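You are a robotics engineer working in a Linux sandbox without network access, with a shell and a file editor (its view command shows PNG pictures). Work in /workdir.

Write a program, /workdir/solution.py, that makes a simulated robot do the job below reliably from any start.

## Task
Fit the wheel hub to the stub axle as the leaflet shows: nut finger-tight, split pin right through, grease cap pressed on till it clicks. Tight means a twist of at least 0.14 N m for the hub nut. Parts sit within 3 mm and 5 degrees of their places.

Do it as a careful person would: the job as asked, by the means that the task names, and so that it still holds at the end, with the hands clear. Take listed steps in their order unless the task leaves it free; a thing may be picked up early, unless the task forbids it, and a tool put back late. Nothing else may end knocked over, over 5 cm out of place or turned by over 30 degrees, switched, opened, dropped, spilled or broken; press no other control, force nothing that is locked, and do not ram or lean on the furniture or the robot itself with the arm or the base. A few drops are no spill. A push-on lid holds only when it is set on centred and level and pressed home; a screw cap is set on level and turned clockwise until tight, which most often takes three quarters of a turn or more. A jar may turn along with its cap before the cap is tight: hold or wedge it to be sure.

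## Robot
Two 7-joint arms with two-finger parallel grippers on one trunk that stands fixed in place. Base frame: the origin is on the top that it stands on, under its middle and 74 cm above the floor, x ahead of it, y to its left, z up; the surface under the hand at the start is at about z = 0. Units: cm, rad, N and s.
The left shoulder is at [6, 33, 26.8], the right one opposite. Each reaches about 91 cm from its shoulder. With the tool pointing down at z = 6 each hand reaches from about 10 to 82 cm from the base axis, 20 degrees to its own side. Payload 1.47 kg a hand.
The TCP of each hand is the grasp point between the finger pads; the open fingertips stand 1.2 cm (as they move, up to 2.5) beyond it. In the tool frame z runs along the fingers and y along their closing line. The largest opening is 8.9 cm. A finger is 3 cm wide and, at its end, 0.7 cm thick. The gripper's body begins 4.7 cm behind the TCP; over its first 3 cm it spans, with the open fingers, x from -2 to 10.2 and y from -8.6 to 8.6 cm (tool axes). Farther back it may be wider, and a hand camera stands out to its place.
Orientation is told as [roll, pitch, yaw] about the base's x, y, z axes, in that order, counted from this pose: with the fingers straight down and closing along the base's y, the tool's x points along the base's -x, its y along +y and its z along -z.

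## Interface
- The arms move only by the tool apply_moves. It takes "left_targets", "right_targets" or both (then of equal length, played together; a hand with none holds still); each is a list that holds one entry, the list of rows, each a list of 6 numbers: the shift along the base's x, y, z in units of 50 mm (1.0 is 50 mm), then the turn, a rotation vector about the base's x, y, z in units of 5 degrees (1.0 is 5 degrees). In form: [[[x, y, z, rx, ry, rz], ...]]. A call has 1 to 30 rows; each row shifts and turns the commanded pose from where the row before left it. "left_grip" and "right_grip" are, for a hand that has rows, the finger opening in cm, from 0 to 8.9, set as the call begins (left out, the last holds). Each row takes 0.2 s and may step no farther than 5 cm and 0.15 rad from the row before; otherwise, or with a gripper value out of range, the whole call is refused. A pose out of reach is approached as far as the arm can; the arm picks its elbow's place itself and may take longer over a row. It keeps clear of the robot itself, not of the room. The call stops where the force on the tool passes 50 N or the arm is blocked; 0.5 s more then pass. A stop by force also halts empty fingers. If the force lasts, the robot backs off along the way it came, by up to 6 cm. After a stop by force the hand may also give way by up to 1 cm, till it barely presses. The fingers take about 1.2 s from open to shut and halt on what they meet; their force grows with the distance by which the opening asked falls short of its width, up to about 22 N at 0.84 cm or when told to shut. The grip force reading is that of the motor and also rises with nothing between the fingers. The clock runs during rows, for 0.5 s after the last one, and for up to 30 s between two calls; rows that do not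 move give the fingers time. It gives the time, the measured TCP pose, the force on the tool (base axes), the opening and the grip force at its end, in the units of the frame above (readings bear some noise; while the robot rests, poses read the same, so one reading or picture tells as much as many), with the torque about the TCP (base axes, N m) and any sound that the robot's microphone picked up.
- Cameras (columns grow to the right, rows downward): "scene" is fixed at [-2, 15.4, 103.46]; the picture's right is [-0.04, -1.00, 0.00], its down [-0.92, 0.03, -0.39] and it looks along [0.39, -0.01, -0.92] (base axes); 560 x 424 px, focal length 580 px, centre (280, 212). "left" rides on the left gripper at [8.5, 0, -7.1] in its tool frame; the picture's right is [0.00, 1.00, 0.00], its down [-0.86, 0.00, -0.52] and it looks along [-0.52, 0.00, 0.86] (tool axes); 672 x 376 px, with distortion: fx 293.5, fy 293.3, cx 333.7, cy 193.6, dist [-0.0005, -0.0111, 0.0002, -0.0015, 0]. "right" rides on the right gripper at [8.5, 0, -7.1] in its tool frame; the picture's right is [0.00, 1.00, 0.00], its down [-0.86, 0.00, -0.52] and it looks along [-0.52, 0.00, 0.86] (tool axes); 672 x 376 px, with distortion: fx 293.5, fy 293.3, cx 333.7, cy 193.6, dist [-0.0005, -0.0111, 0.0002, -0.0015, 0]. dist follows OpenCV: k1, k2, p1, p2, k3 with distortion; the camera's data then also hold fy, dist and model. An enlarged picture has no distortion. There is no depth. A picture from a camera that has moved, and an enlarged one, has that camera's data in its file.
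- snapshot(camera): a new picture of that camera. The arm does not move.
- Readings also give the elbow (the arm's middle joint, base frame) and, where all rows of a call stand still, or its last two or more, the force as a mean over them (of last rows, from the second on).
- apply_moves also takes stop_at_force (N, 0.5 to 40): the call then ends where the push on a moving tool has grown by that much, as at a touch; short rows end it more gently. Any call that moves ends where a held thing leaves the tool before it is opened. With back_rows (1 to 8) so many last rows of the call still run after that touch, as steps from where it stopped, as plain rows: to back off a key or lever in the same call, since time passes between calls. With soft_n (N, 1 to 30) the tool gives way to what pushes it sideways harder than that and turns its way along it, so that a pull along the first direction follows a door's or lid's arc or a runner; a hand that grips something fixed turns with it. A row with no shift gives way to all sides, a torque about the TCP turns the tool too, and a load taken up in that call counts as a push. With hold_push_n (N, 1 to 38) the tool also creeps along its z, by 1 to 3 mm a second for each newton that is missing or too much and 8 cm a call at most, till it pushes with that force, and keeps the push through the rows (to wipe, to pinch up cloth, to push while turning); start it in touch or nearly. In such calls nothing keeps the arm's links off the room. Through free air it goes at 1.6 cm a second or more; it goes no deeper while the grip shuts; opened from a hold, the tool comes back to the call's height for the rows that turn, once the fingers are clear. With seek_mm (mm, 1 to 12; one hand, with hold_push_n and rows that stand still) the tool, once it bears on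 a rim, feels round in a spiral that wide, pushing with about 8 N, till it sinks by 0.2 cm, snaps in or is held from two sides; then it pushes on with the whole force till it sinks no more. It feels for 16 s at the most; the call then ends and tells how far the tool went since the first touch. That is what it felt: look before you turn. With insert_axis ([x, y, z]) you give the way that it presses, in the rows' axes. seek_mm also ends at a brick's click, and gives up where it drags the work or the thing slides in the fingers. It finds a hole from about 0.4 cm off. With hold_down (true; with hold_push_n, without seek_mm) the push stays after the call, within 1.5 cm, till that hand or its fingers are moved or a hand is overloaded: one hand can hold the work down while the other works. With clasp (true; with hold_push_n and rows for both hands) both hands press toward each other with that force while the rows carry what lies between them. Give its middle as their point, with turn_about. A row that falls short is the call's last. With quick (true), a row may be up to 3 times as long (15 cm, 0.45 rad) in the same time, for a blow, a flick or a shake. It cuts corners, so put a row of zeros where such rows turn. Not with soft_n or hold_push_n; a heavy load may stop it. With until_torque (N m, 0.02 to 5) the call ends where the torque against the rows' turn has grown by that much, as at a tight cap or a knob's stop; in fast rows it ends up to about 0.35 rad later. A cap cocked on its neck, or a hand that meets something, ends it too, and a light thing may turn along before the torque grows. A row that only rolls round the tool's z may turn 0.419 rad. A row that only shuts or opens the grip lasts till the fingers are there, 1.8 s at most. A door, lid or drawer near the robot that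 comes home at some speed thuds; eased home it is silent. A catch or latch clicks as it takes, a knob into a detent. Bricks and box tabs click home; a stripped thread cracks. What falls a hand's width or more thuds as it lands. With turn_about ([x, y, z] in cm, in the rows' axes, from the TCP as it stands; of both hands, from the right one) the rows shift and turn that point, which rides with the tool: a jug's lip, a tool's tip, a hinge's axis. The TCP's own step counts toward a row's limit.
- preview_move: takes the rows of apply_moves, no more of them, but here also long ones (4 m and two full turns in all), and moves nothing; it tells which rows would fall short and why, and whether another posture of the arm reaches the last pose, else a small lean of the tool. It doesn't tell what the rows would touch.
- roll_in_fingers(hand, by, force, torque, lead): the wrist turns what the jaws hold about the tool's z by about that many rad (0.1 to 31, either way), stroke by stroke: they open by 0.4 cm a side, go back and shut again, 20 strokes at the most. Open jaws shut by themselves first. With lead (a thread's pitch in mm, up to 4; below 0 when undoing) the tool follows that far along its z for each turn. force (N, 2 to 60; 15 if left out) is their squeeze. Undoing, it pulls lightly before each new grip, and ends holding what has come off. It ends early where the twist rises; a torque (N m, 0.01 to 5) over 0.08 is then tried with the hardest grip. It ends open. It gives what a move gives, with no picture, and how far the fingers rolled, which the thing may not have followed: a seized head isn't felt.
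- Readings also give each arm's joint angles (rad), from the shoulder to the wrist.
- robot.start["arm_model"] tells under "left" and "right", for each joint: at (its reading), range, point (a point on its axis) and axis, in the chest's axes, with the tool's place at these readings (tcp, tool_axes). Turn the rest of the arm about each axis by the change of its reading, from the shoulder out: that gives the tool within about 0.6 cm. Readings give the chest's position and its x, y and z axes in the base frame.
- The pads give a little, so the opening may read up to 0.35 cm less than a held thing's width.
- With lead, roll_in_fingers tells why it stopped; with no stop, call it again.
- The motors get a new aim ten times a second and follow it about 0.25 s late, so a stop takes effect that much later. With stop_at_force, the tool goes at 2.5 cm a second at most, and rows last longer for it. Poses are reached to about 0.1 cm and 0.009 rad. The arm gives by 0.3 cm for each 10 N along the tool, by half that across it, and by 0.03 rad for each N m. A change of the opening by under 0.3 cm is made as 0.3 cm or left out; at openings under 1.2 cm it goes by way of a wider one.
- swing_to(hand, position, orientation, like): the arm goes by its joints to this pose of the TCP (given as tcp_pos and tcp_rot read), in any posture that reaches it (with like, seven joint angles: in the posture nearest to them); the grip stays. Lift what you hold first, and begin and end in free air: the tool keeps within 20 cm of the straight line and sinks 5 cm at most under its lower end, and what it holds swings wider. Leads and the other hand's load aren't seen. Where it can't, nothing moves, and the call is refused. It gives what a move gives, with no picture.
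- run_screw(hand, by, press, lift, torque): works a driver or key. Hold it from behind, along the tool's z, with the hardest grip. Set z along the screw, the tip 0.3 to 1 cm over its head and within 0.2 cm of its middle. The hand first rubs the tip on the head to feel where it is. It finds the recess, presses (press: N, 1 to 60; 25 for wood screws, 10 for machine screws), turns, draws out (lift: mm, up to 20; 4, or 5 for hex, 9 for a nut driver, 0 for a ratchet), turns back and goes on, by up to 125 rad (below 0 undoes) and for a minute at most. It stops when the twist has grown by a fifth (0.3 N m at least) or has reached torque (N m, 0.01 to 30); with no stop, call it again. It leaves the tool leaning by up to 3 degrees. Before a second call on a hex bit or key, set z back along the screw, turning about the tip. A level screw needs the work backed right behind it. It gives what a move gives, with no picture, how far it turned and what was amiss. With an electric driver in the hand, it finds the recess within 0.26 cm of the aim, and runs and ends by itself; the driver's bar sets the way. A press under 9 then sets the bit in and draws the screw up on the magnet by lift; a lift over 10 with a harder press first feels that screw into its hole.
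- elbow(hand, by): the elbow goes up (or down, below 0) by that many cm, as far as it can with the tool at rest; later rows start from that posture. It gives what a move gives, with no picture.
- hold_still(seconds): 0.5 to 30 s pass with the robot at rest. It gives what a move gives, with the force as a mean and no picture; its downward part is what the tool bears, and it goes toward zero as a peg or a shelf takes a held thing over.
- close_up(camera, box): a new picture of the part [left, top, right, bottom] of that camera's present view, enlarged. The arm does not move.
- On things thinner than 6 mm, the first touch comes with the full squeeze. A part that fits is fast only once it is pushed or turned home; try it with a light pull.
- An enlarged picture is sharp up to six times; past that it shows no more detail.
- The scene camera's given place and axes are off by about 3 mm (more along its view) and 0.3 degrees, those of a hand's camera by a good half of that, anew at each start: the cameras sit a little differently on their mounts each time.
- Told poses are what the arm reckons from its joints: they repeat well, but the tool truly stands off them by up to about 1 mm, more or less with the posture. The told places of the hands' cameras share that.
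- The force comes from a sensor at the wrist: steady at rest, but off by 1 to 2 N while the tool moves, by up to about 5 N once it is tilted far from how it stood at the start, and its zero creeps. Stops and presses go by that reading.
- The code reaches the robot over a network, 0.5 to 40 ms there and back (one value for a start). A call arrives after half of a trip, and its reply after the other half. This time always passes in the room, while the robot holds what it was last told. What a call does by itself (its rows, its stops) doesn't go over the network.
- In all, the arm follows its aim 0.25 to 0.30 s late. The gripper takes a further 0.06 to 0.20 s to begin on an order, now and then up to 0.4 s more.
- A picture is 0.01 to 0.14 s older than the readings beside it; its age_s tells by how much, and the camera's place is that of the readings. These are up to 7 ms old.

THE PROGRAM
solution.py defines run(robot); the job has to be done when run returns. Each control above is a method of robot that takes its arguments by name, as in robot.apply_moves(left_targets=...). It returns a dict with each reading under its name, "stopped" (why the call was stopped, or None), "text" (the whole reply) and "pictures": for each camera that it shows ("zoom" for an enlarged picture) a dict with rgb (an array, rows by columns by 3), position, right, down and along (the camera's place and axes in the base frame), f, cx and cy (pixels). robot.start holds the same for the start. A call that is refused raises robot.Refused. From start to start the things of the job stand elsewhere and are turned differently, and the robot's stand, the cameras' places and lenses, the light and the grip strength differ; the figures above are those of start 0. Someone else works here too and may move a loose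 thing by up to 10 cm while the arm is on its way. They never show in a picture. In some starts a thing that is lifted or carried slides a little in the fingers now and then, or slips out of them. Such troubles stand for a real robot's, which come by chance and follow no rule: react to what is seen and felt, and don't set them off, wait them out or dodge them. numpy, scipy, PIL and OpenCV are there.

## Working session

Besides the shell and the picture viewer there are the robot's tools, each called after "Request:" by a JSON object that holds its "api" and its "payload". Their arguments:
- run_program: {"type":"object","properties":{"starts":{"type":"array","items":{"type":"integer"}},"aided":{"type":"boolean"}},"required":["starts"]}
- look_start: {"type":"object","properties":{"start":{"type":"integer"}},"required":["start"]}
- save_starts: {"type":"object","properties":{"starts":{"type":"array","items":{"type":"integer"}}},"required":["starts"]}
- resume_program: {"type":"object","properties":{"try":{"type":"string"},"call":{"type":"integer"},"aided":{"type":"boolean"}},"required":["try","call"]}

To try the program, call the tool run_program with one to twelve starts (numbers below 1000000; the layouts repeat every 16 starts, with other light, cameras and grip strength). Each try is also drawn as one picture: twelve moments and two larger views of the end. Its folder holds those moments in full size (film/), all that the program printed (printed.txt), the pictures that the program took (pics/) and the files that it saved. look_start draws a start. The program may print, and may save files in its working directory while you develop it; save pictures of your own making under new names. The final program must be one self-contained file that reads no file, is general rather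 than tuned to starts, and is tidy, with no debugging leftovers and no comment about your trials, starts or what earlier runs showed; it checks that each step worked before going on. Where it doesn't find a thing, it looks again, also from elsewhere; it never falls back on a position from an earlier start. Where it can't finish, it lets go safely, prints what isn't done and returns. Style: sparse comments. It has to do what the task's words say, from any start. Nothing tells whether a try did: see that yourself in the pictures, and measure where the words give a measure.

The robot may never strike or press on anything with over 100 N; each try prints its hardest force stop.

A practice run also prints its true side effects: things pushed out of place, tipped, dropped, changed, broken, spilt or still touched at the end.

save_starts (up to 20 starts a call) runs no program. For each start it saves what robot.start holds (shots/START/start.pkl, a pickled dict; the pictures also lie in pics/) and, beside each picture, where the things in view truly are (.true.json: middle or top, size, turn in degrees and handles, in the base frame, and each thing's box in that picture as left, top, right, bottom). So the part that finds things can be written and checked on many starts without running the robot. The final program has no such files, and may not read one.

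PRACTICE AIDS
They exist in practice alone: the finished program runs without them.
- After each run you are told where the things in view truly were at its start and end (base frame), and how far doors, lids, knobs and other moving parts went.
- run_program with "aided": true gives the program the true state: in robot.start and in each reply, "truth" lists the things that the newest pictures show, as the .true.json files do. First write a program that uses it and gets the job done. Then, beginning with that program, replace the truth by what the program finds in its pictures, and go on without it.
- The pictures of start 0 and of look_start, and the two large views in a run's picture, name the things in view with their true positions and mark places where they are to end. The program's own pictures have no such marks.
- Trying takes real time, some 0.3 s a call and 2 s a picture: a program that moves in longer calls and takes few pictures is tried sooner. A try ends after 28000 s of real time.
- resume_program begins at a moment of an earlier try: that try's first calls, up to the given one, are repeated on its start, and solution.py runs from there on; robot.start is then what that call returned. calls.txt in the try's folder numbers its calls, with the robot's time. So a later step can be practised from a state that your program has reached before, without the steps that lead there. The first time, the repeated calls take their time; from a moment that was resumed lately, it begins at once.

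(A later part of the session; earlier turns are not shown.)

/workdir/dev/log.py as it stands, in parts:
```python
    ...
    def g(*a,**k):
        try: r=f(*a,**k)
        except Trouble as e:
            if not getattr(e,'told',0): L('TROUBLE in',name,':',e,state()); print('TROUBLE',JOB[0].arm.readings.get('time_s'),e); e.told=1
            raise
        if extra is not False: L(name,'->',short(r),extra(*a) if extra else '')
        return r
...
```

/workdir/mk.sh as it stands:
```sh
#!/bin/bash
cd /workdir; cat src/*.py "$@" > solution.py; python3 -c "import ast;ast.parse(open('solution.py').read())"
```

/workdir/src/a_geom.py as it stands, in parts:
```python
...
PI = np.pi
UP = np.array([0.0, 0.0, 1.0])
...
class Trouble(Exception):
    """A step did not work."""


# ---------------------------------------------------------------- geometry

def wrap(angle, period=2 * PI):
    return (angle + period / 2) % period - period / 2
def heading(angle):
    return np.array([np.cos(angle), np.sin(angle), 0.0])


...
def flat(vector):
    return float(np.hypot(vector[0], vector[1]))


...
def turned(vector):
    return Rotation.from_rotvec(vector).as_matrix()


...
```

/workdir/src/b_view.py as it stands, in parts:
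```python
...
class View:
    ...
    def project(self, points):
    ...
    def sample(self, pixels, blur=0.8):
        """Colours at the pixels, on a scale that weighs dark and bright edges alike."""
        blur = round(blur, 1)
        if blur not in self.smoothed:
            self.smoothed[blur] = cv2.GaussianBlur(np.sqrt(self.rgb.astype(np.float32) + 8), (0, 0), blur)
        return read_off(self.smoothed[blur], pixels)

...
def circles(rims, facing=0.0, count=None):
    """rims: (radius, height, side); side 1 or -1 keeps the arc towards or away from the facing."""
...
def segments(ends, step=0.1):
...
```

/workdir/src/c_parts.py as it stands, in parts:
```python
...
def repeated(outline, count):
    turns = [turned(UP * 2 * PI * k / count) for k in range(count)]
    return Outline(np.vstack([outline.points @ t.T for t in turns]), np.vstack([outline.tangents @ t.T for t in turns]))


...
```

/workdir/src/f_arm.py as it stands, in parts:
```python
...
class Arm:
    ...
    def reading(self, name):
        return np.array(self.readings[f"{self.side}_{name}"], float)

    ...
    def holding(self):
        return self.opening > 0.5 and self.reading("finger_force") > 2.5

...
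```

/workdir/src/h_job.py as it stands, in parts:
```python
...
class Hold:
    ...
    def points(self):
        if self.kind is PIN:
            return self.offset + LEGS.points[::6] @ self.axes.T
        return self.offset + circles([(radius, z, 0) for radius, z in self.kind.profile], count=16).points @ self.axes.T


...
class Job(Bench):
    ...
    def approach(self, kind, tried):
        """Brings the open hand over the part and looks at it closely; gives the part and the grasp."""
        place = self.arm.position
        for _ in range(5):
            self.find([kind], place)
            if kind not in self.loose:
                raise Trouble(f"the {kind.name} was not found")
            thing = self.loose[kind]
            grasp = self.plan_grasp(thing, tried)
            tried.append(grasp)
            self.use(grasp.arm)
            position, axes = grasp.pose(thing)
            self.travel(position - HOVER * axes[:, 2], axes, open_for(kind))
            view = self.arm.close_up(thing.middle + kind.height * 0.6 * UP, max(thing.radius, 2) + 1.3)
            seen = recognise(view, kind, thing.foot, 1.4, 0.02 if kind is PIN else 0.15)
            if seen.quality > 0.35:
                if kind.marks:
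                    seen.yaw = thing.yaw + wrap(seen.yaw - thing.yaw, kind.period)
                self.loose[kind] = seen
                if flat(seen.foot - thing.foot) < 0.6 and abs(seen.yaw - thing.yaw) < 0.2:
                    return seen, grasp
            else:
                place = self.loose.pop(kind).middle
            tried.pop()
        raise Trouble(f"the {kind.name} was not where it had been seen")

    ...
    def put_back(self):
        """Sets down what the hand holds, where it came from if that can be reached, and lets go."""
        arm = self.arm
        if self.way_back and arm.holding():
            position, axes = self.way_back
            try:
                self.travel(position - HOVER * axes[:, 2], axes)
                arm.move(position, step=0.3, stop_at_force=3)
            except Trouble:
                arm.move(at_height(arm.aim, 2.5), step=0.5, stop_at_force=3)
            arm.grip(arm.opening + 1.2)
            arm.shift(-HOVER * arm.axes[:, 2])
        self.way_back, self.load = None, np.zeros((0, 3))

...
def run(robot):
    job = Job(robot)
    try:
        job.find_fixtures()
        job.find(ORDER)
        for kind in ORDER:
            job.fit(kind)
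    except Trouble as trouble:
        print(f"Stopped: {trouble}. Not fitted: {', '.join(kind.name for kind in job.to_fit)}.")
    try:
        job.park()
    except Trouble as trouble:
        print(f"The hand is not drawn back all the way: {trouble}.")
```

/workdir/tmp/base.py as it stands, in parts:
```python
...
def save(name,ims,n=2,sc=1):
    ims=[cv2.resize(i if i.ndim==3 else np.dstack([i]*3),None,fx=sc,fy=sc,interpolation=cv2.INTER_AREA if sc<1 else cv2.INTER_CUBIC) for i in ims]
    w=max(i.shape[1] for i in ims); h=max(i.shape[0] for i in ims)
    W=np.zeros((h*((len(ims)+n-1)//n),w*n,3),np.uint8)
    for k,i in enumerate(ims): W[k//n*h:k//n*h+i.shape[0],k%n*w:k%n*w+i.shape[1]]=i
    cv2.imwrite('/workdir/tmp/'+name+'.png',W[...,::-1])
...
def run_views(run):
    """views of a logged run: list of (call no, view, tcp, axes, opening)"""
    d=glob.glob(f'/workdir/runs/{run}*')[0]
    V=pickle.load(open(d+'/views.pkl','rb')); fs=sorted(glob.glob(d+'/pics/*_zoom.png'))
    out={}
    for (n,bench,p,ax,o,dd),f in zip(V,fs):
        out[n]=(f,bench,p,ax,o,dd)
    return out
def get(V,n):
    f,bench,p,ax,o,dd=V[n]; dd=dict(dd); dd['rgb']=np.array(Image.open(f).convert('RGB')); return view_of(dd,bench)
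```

Request:
{"api": "run_program", "payload": {"starts": [38], "aided": true}}

```text
start 38: the program ran to its end; ended at 678 s after 452 calls; force stops 0; side effects: none; picture: runs/027_start38/film.png
truly, at the start (base frame, cm): brown grease seal middle [17.1, -1.2, 0.4], turned 71.0 degrees; large taper bearing middle [44.1, -20.9, 0.8], turned -22.0 degrees; black bearing spacer middle [25.9, -20.8, 1.1], turned 67.0 degrees; wheel hub middle [30.1, -6.7, 2.7], turned -142.0 degrees; small taper bearing middle [37.8, 0.9, 0.7], turned 130.0 degrees; thrust washer middle [64.8, -20.6, 1.5], turned -39.0 degrees; slotted nut lock middle [35.4, -38.2, 0.9], turned 5.0 degrees; split pin middle [69.6, -24.6, 1.5], turned -39.0 degrees; orange centring ring middle [58.0, -26.3, 0.5], turned -162.0 degrees; hub nut middle [36.7, -25.7, 0.5], turned -160.0 degrees; grease cap middle [48.8, -13.5, 1.9], turned -60.0 degrees; leaflet middle [54.7, 10.0, 13.3], turned -50.0 degrees; ribbed parts rest middle [67.4, -22.7, 0.7], turned -39.0 degrees
truly, at the end (base frame, cm): brown grease seal middle [51.2, -8.7, 0.7], turned 100.0 degrees; large taper bearing middle [44.1, -20.9, 0.8], turned -22.0 degrees; black bearing spacer middle [25.9, -20.8, 1.1], turned 67.0 degrees; wheel hub middle [30.1, -6.7, 2.7], turned -142.0 degrees; small taper bearing middle [37.8, 0.9, 0.7], turned 130.0 degrees; thrust washer middle [64.8, -20.6, 1.5], turned -39.0 degrees; slotted nut lock middle [35.4, -38.2, 0.9], turned 5.0 degrees; split pin middle [69.6, -24.6, 1.5], turned -39.0 degrees; orange centring ring middle [58.0, -26.3, 0.5], turned -162.0 degrees; hub nut middle [36.7, -25.7, 0.5], turned -160.0 degrees; grease cap middle [48.8,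 -13.5, 1.9], turned -60.0 degrees
TROUBLE 81.2 the fingers missed the grease seal
TROUBLE 105.7 the grease seal is not in the hand as it should be
TROUBLE 271.2 the grease seal was not found
TROUBLE 399.7 the grease seal was not found
TROUBLE 543.8 the grease seal was not found
TROUBLE 671.3 the grease seal was not found
Stopped: the grease seal was not found. Not fitted: grease seal, large bearing, bearing spacer, wheel hub, small bearing, thrust washer, hub nut, nut lock, split pin, centring ring, grease cap.
```

```bash
cd /workdir && cut -c1-260 runs/027_start38/log.txt | sed -n 18,48p; ls runs/027_start38/pics/*.png | xargs -n1 basename | sed -n 25,40p | tr '\n' ' '
```

```text
  62.2    #47 swing_to [36.68, -15.52, 33.03] F [-0.1, 0.3, -0.1] []
  63.5 note -> None #49<small bearing [37.67  0.83 -0.  ] 0.0 q0.86>
  63.5 note -> None #49<wheel hub [30.06 -6.75  0.03] 37.0 q0.57>
  63.5 note -> None #50<grease seal [16.96 -1.34  0.01] -0.0 q0.85>
  63.5 look_round -> None #50 missing []
  63.5 plan_grasp -> <right turn 215 lean 0 shift 0> 
  67.0    #52 swing_to [16.99, -1.37, 32.96] F [-0.3, 0.2, -0.1] []
  70.2 approach -> <grease seal [17.06 -1.25  0.05] 0.0 q0.91> <right turn 215 lean 0 shift 0> #54 TRUE [17.1, -1.2, 0.4] z[0.0, 0.7] yaw 71.0 tilt 0
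  73.8    #57 apply_moves [17.08, -1.23, 1.87] F [0.1, 0.0, 0.1] ['stopped in row 11 (right hand): touch']
  81.2 TROUBLE in pick : the fingers missed the grease seal p[17.07 -1.26  9.42] F[-0.1  0.4 -0.2] Mz0.01 o7.04 g0.0
  81.2 put_back -> None #61
  85.9 note -> None #65<grease seal [17.01 -1.35  0.01] -0.0 q0.90>
  85.9 look_round -> None #65 missing []
  85.9 plan_grasp -> <right turn 180 lean 0 shift 0> 
  90.1 approach -> <grease seal [17.09 -1.33  0.08] 0.0 q0.97> <right turn 180 lean 0 shift 0> #68 TRUE [17.1, -1.2, 0.4] z[0.0, 0.7] yaw 72.0 tilt 0
  93.6    #71 apply_moves [17.1, -1.33, 1.85] F [-0.3, -0.2, 1.2] ['stopped in row 11 (right hand): touch']
 100.0 pick -> <hold [ 0.02 -0.    2.41] pitch -0.2 yaw -0.1> p[17.12 -1.38  9.52] F[-0.1  0.3 -0.1] Mz0.01 o4.24 g2.2
 103.6    #77 swing_to [36.63, -15.51, 19.19] F [-0.1, 0.4, -0.1] []
 105.7 TROUBLE in bring : the grease seal is not in the hand as it should be p[ 36.64 -15.6   16.17] F[0.  0.2 0. ] Mz0.01 o4.24 g1.9
 105.7 put_back -> None #78
 107.1    #80 apply_moves [41.01, -13.1, 27.04] F [-0.5, -0.2, -0.1] ['heard: thud, thud']
 108.2 look_round -> None #81 missing ['grease seal']
 112.1    #83 swing_to [37.09, -20.61, 26.96] F [-0.1, -0.5, -0.4] []
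 113.2 look_round -> None #85 missing ['grease seal']
 121.2    #88 swing_to [32.6, -12.64, 27.0] F [-0.1, 0.1, -0.4] []
 122.7 note -> None #90<grease cap [ 48.59 -13.39   0.01] -0.0 q0.71>
 122.7 look_round -> None #90 missing ['grease seal']
 125.3 note -> None #94<grease cap [ 48.51 -13.47   0.01] -0.0 q0.76>
 125.3 look_round -> None #94 missing ['grease seal']
 129.1 look_round -> None #96 missing ['grease seal']
 132.4    #98 swing_to [36.62, -15.56, 32.98] F [0.0, 0.3, -0.1] []
059_zoom.png 060_zoom.png 065_zoom.png 077_right.png 078_zoom.png 082_zoom.png 098_right.png 102_right.png 103_zoom.png 108_right.png 109_zoom.png 112_right.png 113_zoom.png 116_right.png 119_right.png 123_right.png 
```

```bash
cd /workdir && cat > tmp/ed.py <<'EOF'
def sub(f,a,b):
    f='/workdir/src/'+f if not f.startswith(('/','dev')) else f
    s=open(f).read(); assert s.count(a)==1,(f,a,s.count(a)); open(f,'w').write(s.replace(a,b))
EOF
python3 - <<'EOF'
exec(open('/workdir/tmp/ed.py').read())
sub('f_arm.py','self.reading("finger_force") > 2.5','self.reading("finger_force") > 1.0')
sub('h_job.py','if self.way_back and arm.holding():','if self.way_back and arm.opening > 0.5:')
sub('h_job.py','''            except Trouble:
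                self.put_back()
                if not attempts_left:
''','''            except Trouble as trouble:
                self.put_back()
                if not attempts_left or isinstance(trouble, Lost):
''')
sub('h_job.py','raise Trouble(f"the {kind.name} was not found")','raise Lost(f"the {kind.name} was not found")')
sub('a_geom.py','''    """A step did not work."""
''','''    """A step did not work."""


class Lost(Trouble):
    """A part is nowhere to be seen."""
''')
EOF
./mk.sh dev/log.py
```

```text
(no output)
```

Request:
{"api": "run_program", "payload": {"starts": [38], "aided": true}}

```text
start 38: the program ran to its end; ended at 600 s after 398 calls; force stops 0; side effects: none; picture: runs/028_start38/film.png
truly, at the start (base frame, cm): brown grease seal middle [17.1, -1.2, 0.4], turned 71.0 degrees; large taper bearing middle [44.1, -20.9, 0.8], turned -22.0 degrees; black bearing spacer middle [25.9, -20.8, 1.1], turned 67.0 degrees; wheel hub middle [30.1, -6.7, 2.7], turned -142.0 degrees; small taper bearing middle [37.8, 0.9, 0.7], turned 130.0 degrees; thrust washer middle [64.8, -20.6, 1.5], turned -39.0 degrees; slotted nut lock middle [35.4, -38.2, 0.9], turned 5.0 degrees; split pin middle [69.6, -24.6, 1.5], turned -39.0 degrees; orange centring ring middle [58.0, -26.3, 0.5], turned -162.0 degrees; hub nut middle [36.7, -25.7, 0.5], turned -160.0 degrees; grease cap middle [48.8, -13.5, 1.9], turned -60.0 degrees; leaflet middle [54.7, 10.0, 13.3], turned -50.0 degrees; ribbed parts rest middle [67.4, -22.7, 0.7], turned -39.0 degrees
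truly, at the end (base frame, cm): wheel hub middle [36.7, -15.6, 7.8], turned 133.0 degrees; small taper bearing middle [36.7, -15.6, 9.5], turned 48.0 degrees; thrust washer middle [36.7, -15.6, 10.4], turned 52.0 degrees; slotted nut lock middle [35.4, -38.2, 0.9], turned 5.0 degrees; split pin middle [69.6, -24.6, 1.5], turned -39.0 degrees; orange centring ring middle [58.0, -26.3, 0.5], turned -162.0 degrees; hub nut middle [36.8, -15.6, 11.2], turned -42.0 degrees; grease cap middle [48.8, -13.5, 1.9], turned -60.0 degrees
TROUBLE 415.2 the hub nut is not down on its washer
TROUBLE 590.5 the hub nut was not found
Stopped: the hub nut was not found. Not fitted: hub nut, nut lock, split pin, centring ring, grease cap.
```

```bash
cd /workdir; cut -c1-230 runs/028_start38/log.txt | sed -n '22,140p'
```

```text
  64.1 look_round -> None #50 missing []
  64.1 plan_grasp -> <right turn 215 lean 0 shift 0> 
  67.6    #52 swing_to [17.0, -1.34, 32.95] F [-0.5, 0.2, -0.5] []
  70.8 approach -> <grease seal [17.03 -1.31  0.04] 0.0 q0.94> <right turn 215 lean 0 shift 0> #54 TRUE [17.1, -1.2, 0.4] z[0.0, 0.7] yaw 71.0 tilt 0
  74.4    #57 apply_moves [17.06, -1.25, 1.86] F [0.2, -0.1, 0.5] ['stopped in row 12 (right hand): touch']
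  80.9 pick -> <hold [-0.    0.    2.46] pitch 0.0 yaw 0.0> p[17.   -1.3   9.45] F[ 0.   0.4 -0.3] Mz0.01 o4.24 g2.0
  84.6    #63 swing_to [36.7, -15.61, 19.27] F [-0.3, 0.3, -0.5] []
  86.8 measure_hold -> <hold [ 0.04 -0.    2.42] pitch -5.1 yaw 0.0> #65 q[0.94, 0.55, 0.65] o4.24 g2.2 foot [ 36.67 -15.56  13.8 ] TRUE [36.8, -15.5, 14.1] z[13.7, 14.5] yaw 82.0 tilt 0
  87.6 measure_hold -> <hold [ 0.03 -0.    2.43] pitch -5.3 yaw 0.0> #67 q[0.55, 0.15, 0.17] o4.24 g2.1 foot [ 36.66 -15.59  13.79] TRUE [36.7, -15.6, 14.1] z[13.3, 14.8] yaw 82.0 tilt 5
  94.3 lower -> None foot [0.03 0.02 6.25] p[ 36.84 -15.41   8.67] F[-0.3 -0.2 -0.1] Mz0.01 o5.55 g27.7
  97.4 on_axle -> <grease seal [ 36.67 -15.52   4.32] -0.0 q0.63> #72 axle [ 36.66 -15.57  -0.01] TRUE [36.7, -15.6, 4.6] z[4.2, 4.9] yaw 82.0 tilt 0
  97.4 fit -> None ======== grease seal #72
  97.4 plan_grasp -> <right turn 120 lean 0 shift 0.8> 
 103.4 approach -> <large bearing [ 44.02 -20.93  -0.03] 0.0 q0.78> <right turn 120 lean 0 shift 0.8> #75 TRUE [44.1, -20.9, 0.8] z[0.0, 1.5] yaw -22.0 tilt 0
 106.9    #78 apply_moves [44.46, -21.59, 2.11] F [0.2, 0.2, 0.6] ['stopped in row 9 (right hand): touch']
 113.4 pick -> <hold [-0.78  0.    2.44] pitch -0.1 yaw 0.2> p[ 44.41 -21.65   9.36] F[-0.3  0.2 -1.1] Mz0.01 o4.76 g27.1
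 119.4 measure_hold -> <hold [-0.75 -0.01  2.33] pitch -0.3 yaw 0.2> #85 q[0.78, 0.78, 0.82] o4.76 g27.3 foot [ 36.67 -15.55  13.78] TRUE [36.8, -15.6, 14.6] z[13.9, 15.4] yaw 83.0 tilt 0
 126.0 lower -> None foot [0.02 0.07 6.29] p[ 37.23 -14.97   8.61] F[ 0.1  0.  -1. ] Mz0.02 o4.76 g26.9
 129.0 on_axle -> <large bearing [ 36.75 -15.51   5.02] -0.0 q0.57> #90 axle [ 36.66 -15.57  -0.01] TRUE [36.8, -15.6, 5.8] z[5.0, 6.5] yaw 83.0 tilt 0
 129.0 fit -> None ======== large bearing #90
 129.0 plan_grasp -> <right turn 75 lean 0 shift 0> 
 134.2    #92 swing_to [25.77, -20.69, 19.03] F [-0.2, 0.0, -0.5] []
 137.0 approach -> <bearing spacer [ 25.87 -20.81   0.01] -0.0 q0.92> <right turn 75 lean 0 shift 0> #94 TRUE [25.9, -20.8, 1.1] z[0.0, 2.3] yaw 67.0 tilt 0
 145.0 pick -> <hold [ 0.   -0.    2.95] pitch -0.1 yaw 0.1> p[ 25.8  -20.83   9.95] F[-0.5  0.4 -0.8] Mz0.01 o3.4 g28.0
 151.3    #102 swing_to [36.72, -15.62, 19.76] F [0.1, 0.1, -0.9] []
 153.7 measure_hold -> <hold [-0.05 -0.    2.96] pitch -0.2 yaw 0.1> #104 q[0.92, 0.22, 0.83] o3.4 g27.7 foot [ 36.68 -15.57  13.78] TRUE [36.7, -15.6, 14.9] z[13.8, 16.1] yaw -143.0 tilt 0
 154.5    #106 apply_moves [36.76, -15.51, 9.45] F [-0.1, 0.1, 0.2] ['stopped in row 26 (right hand): touch']
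 160.5 lower -> None foot [0.05 0.01 6.49] p[ 36.76 -15.51   9.45] F[-0.1  0.1  0.2] Mz0.01 o3.4 g28.7
 163.6 on_axle -> <bearing spacer [ 36.67 -15.52   6.53] -0.0 q0.74> #109 axle [ 36.66 -15.57  -0.01] TRUE [36.7, -15.6, 7.6] z[6.5, 8.8] yaw -143.0 tilt 0
 163.6 fit -> None ======== bearing spacer #109
 163.6 plan_grasp -> <right turn 270 lean 0 shift 0> 
 167.9 approach -> <wheel hub [30.01 -6.63  0.05] 39.4 q0.69> <right turn 270 lean 0 shift 0> #112 TRUE [30.1, -6.7, 2.7] z[0.0, 5.4] yaw -142.0 tilt 0
 176.8 pick -> <hold [-0.   0.   5.6] pitch -0.1 yaw 89.9> p[29.94 -6.6  12.61] F[ 0.1  0.2 -9.1] Mz0.02 o5.2 g27.6
 182.1 measure_hold -> <hold [ 0.   -0.01  5.66] pitch -0.3 yaw 90.7> #121 q[0.69, 0.69, 0.63] o5.2 g27.8 foot [ 36.66 -15.59  13.78] TRUE [36.7, -15.7, 16.4] z[13.7, 19.2] yaw 134.0 tilt 0
 189.5    #124 apply_moves [36.66, -15.57, 10.76] F [1.2, 0.8, -8.4] ['stopped in row 1 (right hand): touch']
 190.5 lower -> None foot [-0.   -0.01  5.1 ] p[ 36.66 -15.57  10.76] F[ 1.2  0.8 -8.4] Mz0.02 o5.2 g28.2
 193.2 on_axle -> <wheel hub [ 36.68 -15.54   5.13] 44.5 q0.70> #127 axle [ 36.66 -15.57  -0.01] TRUE [36.7, -15.6, 7.8] z[5.1, 10.5] yaw 133.0 tilt 0
 193.2 fit -> None ======== wheel hub #127
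 193.2 plan_grasp -> <right turn 310 lean 0 shift 0> 
 197.8 approach -> <small bearing [37.69  0.83  0.01] 0.0 q0.88> <right turn 310 lean 0 shift 0> #130 TRUE [37.8, 0.9, 0.7] z[0.0, 1.4] yaw 130.0 tilt 0
 206.4 pick -> <hold [-0.01  0.    2.81] pitch -0.0 yaw -0.1> p[37.61  0.83  9.86] F[ 0.3  0.1 -0.9] Mz0.01 o4.08 g27.3
 211.9 measure_hold -> <hold [ 0.04 -0.    2.78] pitch -0.4 yaw -0.1> #139 q[0.88, 0.87, 0.85] o4.08 g27.2 foot [ 36.68 -15.57  13.76] TRUE [36.8, -15.6, 14.5] z[13.7, 15.2] yaw 45.0 tilt 0
 215.9 lower -> None foot [-0.03 -0.   10.11] p[ 36.63 -15.58  12.88] F[-0.3  0.1 -1.2] Mz0.01 o4.08 g27.3
 218.4 on_axle -> <small bearing [ 36.63 -15.59   8.8 ] -0.0 q0.59> #144 axle [ 36.66 -15.57  -0.01] TRUE [36.7, -15.6, 9.5] z[8.8, 10.2] yaw 48.0 tilt 0
 218.4 fit -> None ======== small bearing #144
 218.4 plan_grasp -> <right turn 135 lean 0 shift 0> 
 223.2 approach -> <thrust washer [ 64.75 -20.56   1.3 ] 0.0 q0.90> <right turn 135 lean 0 shift 0> #147 TRUE [64.8, -20.6, 1.5] z[1.3, 1.8] yaw -39.0 tilt 0
 231.3 pick -> <hold [-0.04 -0.    2.49] pitch -0.1 yaw -0.1> p[ 64.74 -20.59  10.72] F[ 0.   0.3 -0.9] Mz0.0 o3.56 g27.8
 236.7 measure_hold -> <hold [-0.07 -0.    2.48] pitch 0.0 yaw -0.1> #156 q[0.9, 0.9, 0.82] o3.56 g28.4 foot [ 36.64 -15.51  13.75] TRUE [36.7, -15.6, 14.0] z[13.7, 14.2] yaw 51.0 tilt 0
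 240.2 lower -> None foot [-0.03 -0.01 10.4 ] p[ 36.7  -15.53  12.88] F[ 0.1  0.1 -0.4] Mz0.01 o3.56 g27.7
 242.9 on_axle -> <thrust washer [ 36.69 -15.54  10.27] -0.0 q0.66> #161 axle [ 36.66 -15.57  -0.01] TRUE [36.7, -15.6, 10.4] z[10.2, 10.7] yaw 52.0 tilt 0
 242.9 fit -> None ======== thrust washer #161
 242.9 plan_grasp -> <right turn 45 lean 0 shift 0> 
 247.9    #163 swing_to [36.63, -25.66, 18.99] F [0.0, 0.5, -0.5] []
 250.3 approach -> <hub nut [ 36.68 -25.64  -0.02] 45.9 q0.69> <right turn 45 lean 0 shift 0> #165 TRUE [36.7, -25.7, 0.5] z[0.0, 1.0] yaw -160.0 tilt 0
 258.1 pick -> <hold [-0.   -0.    2.62] pitch 0.2 yaw -45.1> p[ 36.65 -25.67   9.59] F[ 0.2  0.9 -0.9] Mz0.01 o2.72 g27.6
 263.7 measure_hold -> <hold [-0.31 -0.01  2.87] pitch 0.1 yaw -40.6> #174 q[0.69, 0.69, 0.83] o2.72 g28.2 foot [ 36.65 -15.61  13.78] TRUE [36.7, -15.6, 14.3] z[13.8, 14.9] yaw -71.0 tilt 0
 264.5 measure_hold -> <hold [-0.3  -0.01  2.86] pitch 0.1 yaw -40.6> #176 q[0.69, 0.83, 0.87] o2.72 g27.3 foot [ 36.67 -15.64  13.79] TRUE [37.1, -15.7, 14.6] z[14.1, 15.1] yaw -75.0 tilt 0
 265.3    #178 apply_moves [36.98, -15.57, 15.53] F [-0.2, 0.3, -0.4] ['stopped in row 6 (right hand): touch']
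 267.8    #180 apply_moves [36.99, -15.58, 15.49] F [-0.3, 0.0, -0.5] ['stopped in row 3 (right hand): touch']
 269.7    #182 apply_moves [36.91, -15.56, 15.25] F [-1.7, 0.1, 0.0] ['stopped in row 4 (right hand): touch']
 271.8    #184 apply_moves [36.84, -15.57, 15.19] F [-1.2, 0.2, -0.3] ['stopped in row 3 (right hand): touch']
 273.6    #186 apply_moves [36.95, -15.54, 15.39] F [-0.1, 0.3, -0.3] ['stopped in row 3 (right hand): touch']
 275.4    #188 apply_moves [36.73, -15.57, 14.83] F [-0.7, -0.4, 0.2] ['stopped in row 5 (right hand): touch']
 277.6    #190 apply_moves [36.79, -15.58, 15.06] F [-1.8, 1.0, -0.5] ['stopped in row 3 (right hand): touch']
 279.5    #192 apply_moves [36.72, -15.55, 14.88] F [-0.8, -0.1, -0.2] ['stopped in row 4 (right hand): touch']
 281.5 lower -> None foot [-0.23 -0.03 12.33] p[ 36.71 -15.63  15.18] F[ 2.   4.  -1.3] Mz0.01 o2.4 g28.0
 284.2 on_axle -> <hub nut [ 36.72 -15.62  11.64] 56.7 q0.45> #196 axle [ 36.66 -15.57  -0.01] TRUE [36.9, -15.6, 12.9] z[11.8, 14.0] yaw -96.0 tilt 23
 290.1    #198 swing_to [36.66, -15.59, 18.97] F [0.0, 0.1, -0.4] []
 383.0    #238 apply_moves [36.68, -15.53, 13.82] F [-0.4, 1.1, -0.3] ['stopped in row 7 (right hand): the torque grew by the amount asked']
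 391.8 nip_up -> True p[ 36.66 -15.51  13.83] F[-0.4  0.5 -0.3] Mz0.35 o2.44 g27.4
 394.2 on_axle -> <hub nut [ 36.68 -15.56  10.71] -4.5 q0.25> #247 axle [ 36.66 -15.57  -0.01] TRUE [36.8, -15.6, 11.2] z[10.7, 11.7] yaw -42.0 tilt 0
 401.0    #252 apply_moves [36.57, -15.49, 13.55] F [-0.2, 0.5, 0.2] ['stopped in row 2 (right hand): the torque grew by the amount asked']
 403.1 nip_up -> True p[ 36.55 -15.48  13.55] F[ 0.1  0.5 -0.7] Mz0.47 o2.52 g27.9
 405.4 on_axle -> <hub nut [ 36.63 -15.5   11.03] 48.4 q0.46> #256 axle [ 36.66 -15.57  -0.01] TRUE [36.8, -15.6, 11.2] z[10.7, 11.7] yaw -42.0 tilt 0
 410.6    #261 apply_moves [36.64, -15.52, 13.54] F [0.2, 1.0, -0.5] ['stopped in row 2 (right hand): the torque grew by the amount asked']
 412.5 nip_up -> True p[ 36.61 -15.51  13.54] F[-0.6  0.8 -0.1] Mz0.51 o2.44 g28.2
 415.2 on_axle -> <hub nut [ 36.62 -15.53  10.99] 48.6 q0.44> #265 axle [ 36.66 -15.57  -0.01] TRUE [36.8, -15.6, 11.2] z[10.7, 11.7] yaw -42.0 tilt 0
 415.2 TROUBLE in fit_nut : the hub nut is not down on its washer p[ 36.61 -15.58  19.07] F[-0.1  0.4 -0.4] Mz0.0 o3.48 g0.0
 415.2 put_back -> None #265
 420.9    #268 swing_to [40.98, -13.14, 27.04] F [-0.1, 0.4, -0.7] []
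 421.9 look_round -> None #269 missing ['hub nut']
 425.9 look_round -> None #271 missing ['hub nut']
 433.4    #274 swing_to [32.58, -12.65, 27.0] F [-0.9, 0.4, -0.7] []
 434.6 look_round -> None #275 missing ['hub nut']
 437.0 look_round -> None #278 missing ['hub nut']
 440.3 look_round -> None #281 missing ['hub nut']
 444.0    #283 swing_to [36.69, -15.59, 32.98] F [-0.2, 0.6, -0.4] []
 445.2 look_round -> None #284 missing ['hub nut']
 448.5    #286 swing_to [36.68, -15.62, 32.99] F [-0.4, 0.9, -0.6] []
 449.5 look_round -> None #287 missing ['hub nut']
 453.8 look_round -> None #289 missing ['hub nut']
 457.1    #291 swing_to [15.39, -5.78, 33.02] F [-0.4, 0.2, -0.5] []
 458.3 look_round -> None #292 missing ['hub nut']
 464.6    #294 swing_to [46.66, -36.76, 32.96] F [-0.3, 0.7, -0.6] []
 467.2 look_round -> None #295 missing ['hub nut']
 470.5 look_round -> None #297 missing ['hub nut']
 473.8    #299 swing_to [46.6, -36.74, 33.02] F [-0.5, 0.3, -0.4] []
 474.9 look_round -> None #301 missing ['hub nut']
 478.6 look_round -> None #303 missing ['hub nut']
 486.9 look_round -> None #306 missing ['hub nut']
 490.3 look_round -> None #308 missing ['hub nut']
 493.6    #310 swing_to [59.46, -52.23, 33.04] F [-0.5, 0.7, -0.7] []
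 494.6 look_round -> None #312 missing ['hub nut']
 498.7    #314 swing_to [59.46, -52.17, 33.01] F [-0.7, 0.5, -0.5] []
 499.6 look_round -> None #315 missing ['hub nut']
 509.4    #319 swing_to [36.65, -15.52, 39.82] F [0.0, -0.1, 0.2] []
 516.1    #323 swing_to [36.68, -15.54, 23.02] F [-0.1, 0.0, 0.2] []
 528.5    #333 swing_to [36.68, -15.61, 17.56] F [0.0, -0.1, 0.2] []
 537.0    #341 apply_moves [35.71, -15.51, 15.46] F [-0.1, 0.2, 1.2] ['stopped in row 11 (left hand): touch']
 541.1 calibrate -> None left [ 35.97 -16.16   0.01] 137.2 [ 0.11  1.89 -1.03  5.14  3.18  0.12]
 546.0 note -> None #346<grease cap [ 50.54 -12.87   0.  ] -0.0 q0.44>
 546.0 note -> None #348<split pin [ 74.29 -25.1    1.3 ] 141.6 q0.62>
 546.0 note -> None #349<centring ring [ 60.27 -25.87   0.  ] -0.0 q0.46>
 546.0 note -> None #350<nut lock [ 37.3  -37.77  -0.  ] 8.1 q0.54>
 546.0 look_round -> None #350 missing ['hub nut']
 551.8    #352 swing_to [35.94, -16.14, 32.99] F [0.3, 0.0, 0.4] []
 552.7 look_round -> None #357 missing ['hub nut']
 557.5    #359 swing_to [36.01, -16.19, 33.04] F [0.0, 0.1, 0.3] []
```

```bash
cd /workdir && cat > tmp/t21.py <<'EOF'
exec(open('/workdir/tmp/base.py').read())
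V=run_views('028_start38')
ims=[get(V,n).rgb for n in (165,174,196,247,256,65)]
save('m',ims,2)
EOF
python3 tmp/t21.py; ls -la --time-style=full-iso runs/028_start38/pics | sed -n '4p;$p'; ls -la --time-style=full-iso runs/028_start38/ 
```

```text
-rw-r--r-- 1 agent agent    271 1970-01-01 00:00:00.000000000 +0000 000_left.json
-rw-r--r-- 1 agent agent 313112 1970-01-01 00:00:00.000000000 +0000 442_zoom.png
total 1548
drwxr-xr-x  4 agent agent    4096 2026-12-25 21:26:31.100139017 +0000 .
drwxr-xr-x 52 agent agent    4096 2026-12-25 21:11:34.984106264 +0000 ..
-rw-r--r--  1 agent agent    8940 1970-01-01 00:00:00.000000000 +0000 calls.txt
drwxr-xr-x  2 agent agent    4096 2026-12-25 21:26:31.032139014 +0000 film
-rw-r--r--  1 agent agent 1386672 1970-01-01 00:00:00.000000000 +0000 film.png
-rw-r--r--  1 agent agent   14164 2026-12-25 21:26:02.596137975 +0000 log.txt
drwxr-xr-x  2 agent agent   12288 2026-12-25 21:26:01.937546476 +0000 pics
-rw-r--r--  1 agent agent     197 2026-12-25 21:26:02.596137975 +0000 printed.txt
-rw-r--r--  1 agent agent   72754 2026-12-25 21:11:34.991851630 +0000 solution.py
-rw-r--r--  1 agent agent   61501 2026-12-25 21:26:01.960137952 +0000 views.pkl
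```

View /workdir/tmp/m.png

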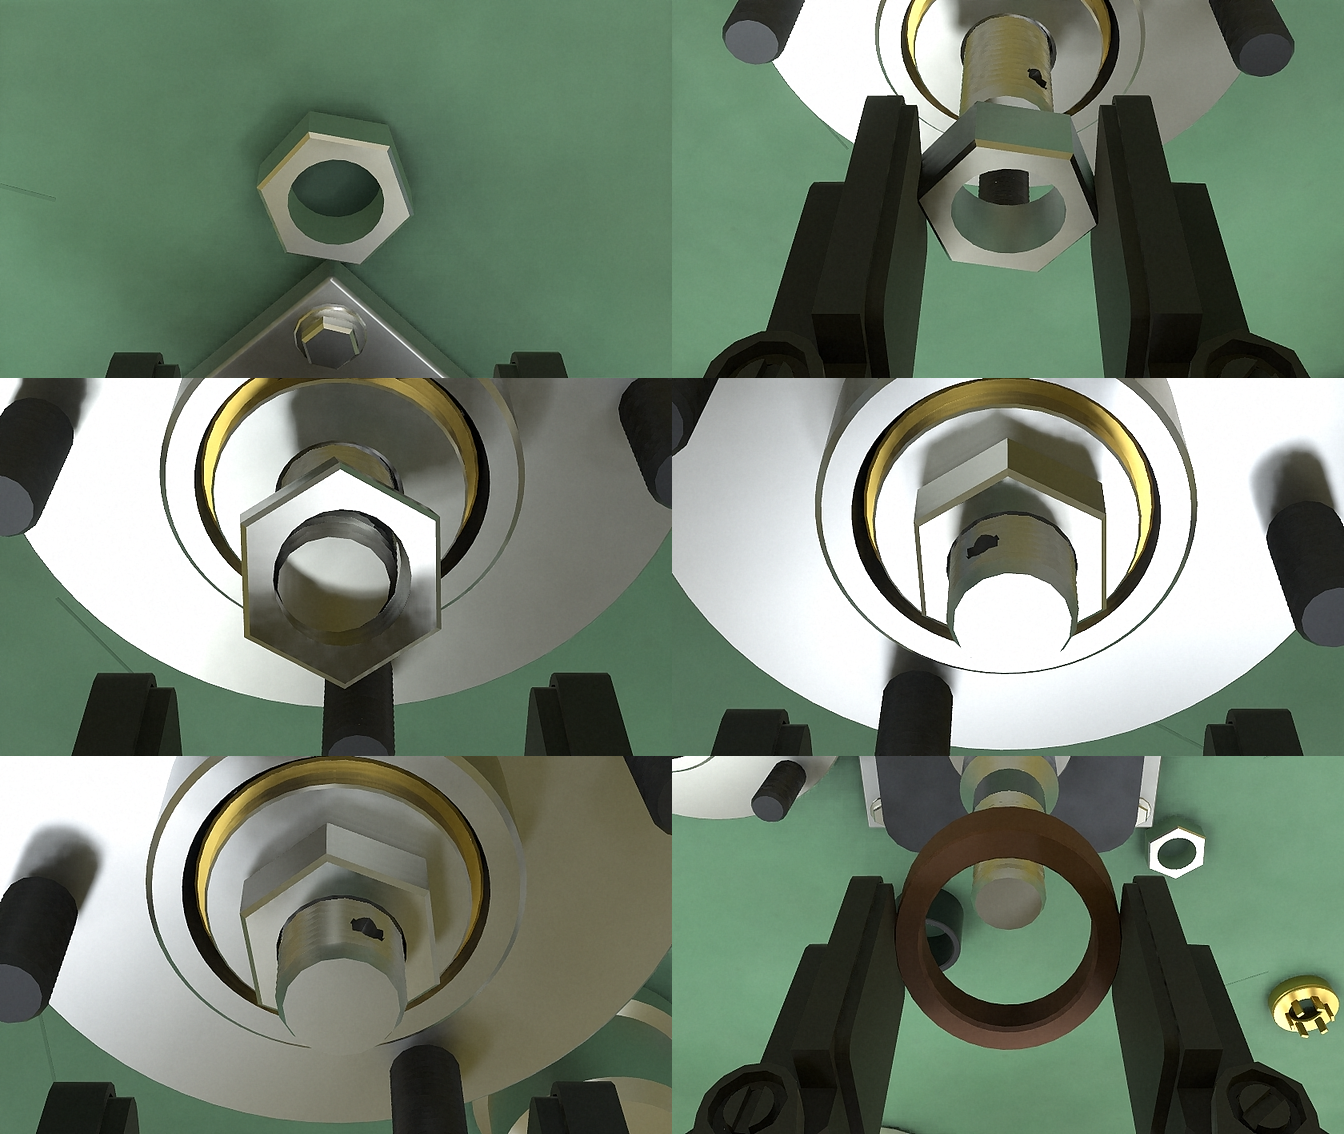

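```bash
cd /workdir && for d in runs/02[3-8]_*; do echo $d $(stat -c '%y' $d/solution.py | cut -c12-19) $(stat -c '%y' $d/printed.txt | cut -c12-19) $(stat -c '%y' $d/film | cut -c12-19) $(wc -l < $d/calls.txt) $(ls $d/pics/*.png | wc -l); done; nproc; ps aux --sort=-%cpu | head -5 | cut -c1-200; ls runs/028_start38/pics/*.png | wc -l
```

```text
runs/023_start16 20:25:20 20:26:53 20:27:03 54 26
runs/023_start19 20:25:19 20:26:54 20:27:03 56 26
runs/024_start17 20:28:49 20:31:30 20:31:40 59 26
runs/024_start18 20:29:42 20:32:01 20:32:11 57 25
runs/024_start20 20:28:53 20:31:26 20:31:38 56 26
runs/024_start21 20:28:04 20:30:44 20:30:55 58 26
runs/024_start22 20:29:40 20:31:57 20:32:08 56 26
runs/024_start23 20:29:41 20:30:02 20:30:20 6 6
runs/024_start25 20:28:45 20:31:18 20:31:31 59 26
runs/024_start26 20:28:06 20:30:51 20:31:07 58 26
runs/024_start28 20:28:03 20:30:43 20:30:53 58 25
runs/024_start29 20:28:03 20:30:51 20:31:08 57 26
runs/024_start30 20:28:57 20:31:35 20:31:44 59 26
runs/024_start31 20:29:45 20:32:08 20:32:17 57 26
runs/025_start23 20:33:27 20:36:20 20:36:35 128 12
runs/026_start38 20:47:57 20:50:20 20:50:27 88 36
runs/027_start38 20:52:44 21:10:01 21:10:28 452 204
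runs/028_start38 21:11:34 21:26:02 21:26:31 398 118
2
USER       PID %CPU %MEM    VSZ   RSS TTY      STAT START   TIME COMMAND
agent     5100  4.1  0.0   5920  3220 ?        S    21:27   0:00 bash /dev/fd/3
root         1  0.2  0.3  65520 13256 ?        S<Ll 18:25   0:25 /process_api --firecracker-init --addr 0.0.0.0:2024 --max-ws-buffer-size 32768 --block-local-connections --log-vsock-port 5002 --contro
root      3899  0.2  0.0      0     0 ?        I    20:24   0:07 [kdamond.0]
118
```

```bash
cd /workdir && cat > tmp/t22.py <<'EOF'
exec(open('/workdir/tmp/base.py').read())
V=run_views('028_start38')
def hexa(a,z): 
    h=a*np.tan(PI/6)*0.9
    return repeated(segments([[(-h,a,z),(h,a,z)]],0.08),6)
v=get(V,165); foot=np.array([36.68,-25.64,0]); yaw=np.radians(45.9)
# radial profiles across flats
for k in range(6):
    n=heading(yaw+PI/2+k*PI/3); t=heading(yaw+k*PI/3)
    r=np.arange(1.0,1.4,0.0125)
    pts=foot+UP+r[:,None,None]*n+np.linspace(-.3,.3,7)[None,:,None]*t
    c=v.sample(v.project(pts),0.5).mean(1); g=np.linalg.norm(np.diff(c,axis=0),axis=1)
    pk=[(round(float(r[i]+0.006),3),round(float(g[i]),2)) for i in range(1,len(g)-1) if g[i]>g[i-1] and g[i]>=g[i+1] and g[i]>0.15]
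    print(k,round(float(n@(v.place-foot)/flat(v.place-foot)),2),pk)
for k in range(8):
    n=heading(k*PI/4); r=np.arange(0.6,1.0,0.0125)
    c=v.sample(v.project(foot+UP+r[:,None,None]*n),0.5).mean(1); g=np.linalg.norm(np.diff(c,axis=0),axis=1)
    print(round(float(n@(v.place-foot)/flat(v.place-foot)),2),[(round(float(r[i]+0.006),3),round(float(g[i]),2)) for i in range(1,len(g)-1) if g[i]>g[i-1] and g[i]>=g[i+1] and g[i]>0.25])
ims=[]
for n,foot,yaw in((165,foot,yaw),(256,np.array([36.66,-15.57,10.7]),np.radians(48))):
    v=get(V,n); c=v.project(foot+0.5*UP).astype(int)
    im=cv2.resize(v.rgb,None,fx=3,fy=3,interpolation=cv2.INTER_CUBIC)
    o=hexa(1.15,1)+hexa(1.2,0.95)+hexa(1.2,0.05)+circles([(0.83,1,0)])
    for p in (v.project(foot+o.points@turned(UP*yaw).T)+.5)*3-.5: cv2.circle(im,tuple(np.round(p).astype(int).tolist()),1,(255,0,0),-1)
    ims.append(im[max(0,3*c[1]-330):3*c[1]+330,3*c[0]-340:3*c[0]+340])
save('m',ims,2)
EOF
python3 tmp/t22.py
```

```text
0 -0.71 [(1.131, 1.38)]
1 0.26 [(1.131, 1.35), (1.218, 0.5), (1.293, 0.42)]
2 0.97 [(1.131, 0.37), (1.243, 1.9)]
3 0.71 [(1.143, 0.68), (1.231, 0.89)]
4 -0.26 [(1.118, 0.67), (1.156, 0.7), (1.193, 0.48)]
5 -0.97 [(1.131, 1.85)]
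0.02 [(0.818, 3.39)]
-0.7 [(0.818, 2.67)]
-1.0 [(0.818, 2.15)]
-0.72 [(0.831, 3.05)]
-0.02 [(0.831, 5.63)]
0.7 [(0.793, 0.64), (0.831, 6.06)]
1.0 [(0.793, 0.49), (0.831, 4.99)]
0.72 [(0.706, 0.27), (0.831, 5.26)]
```

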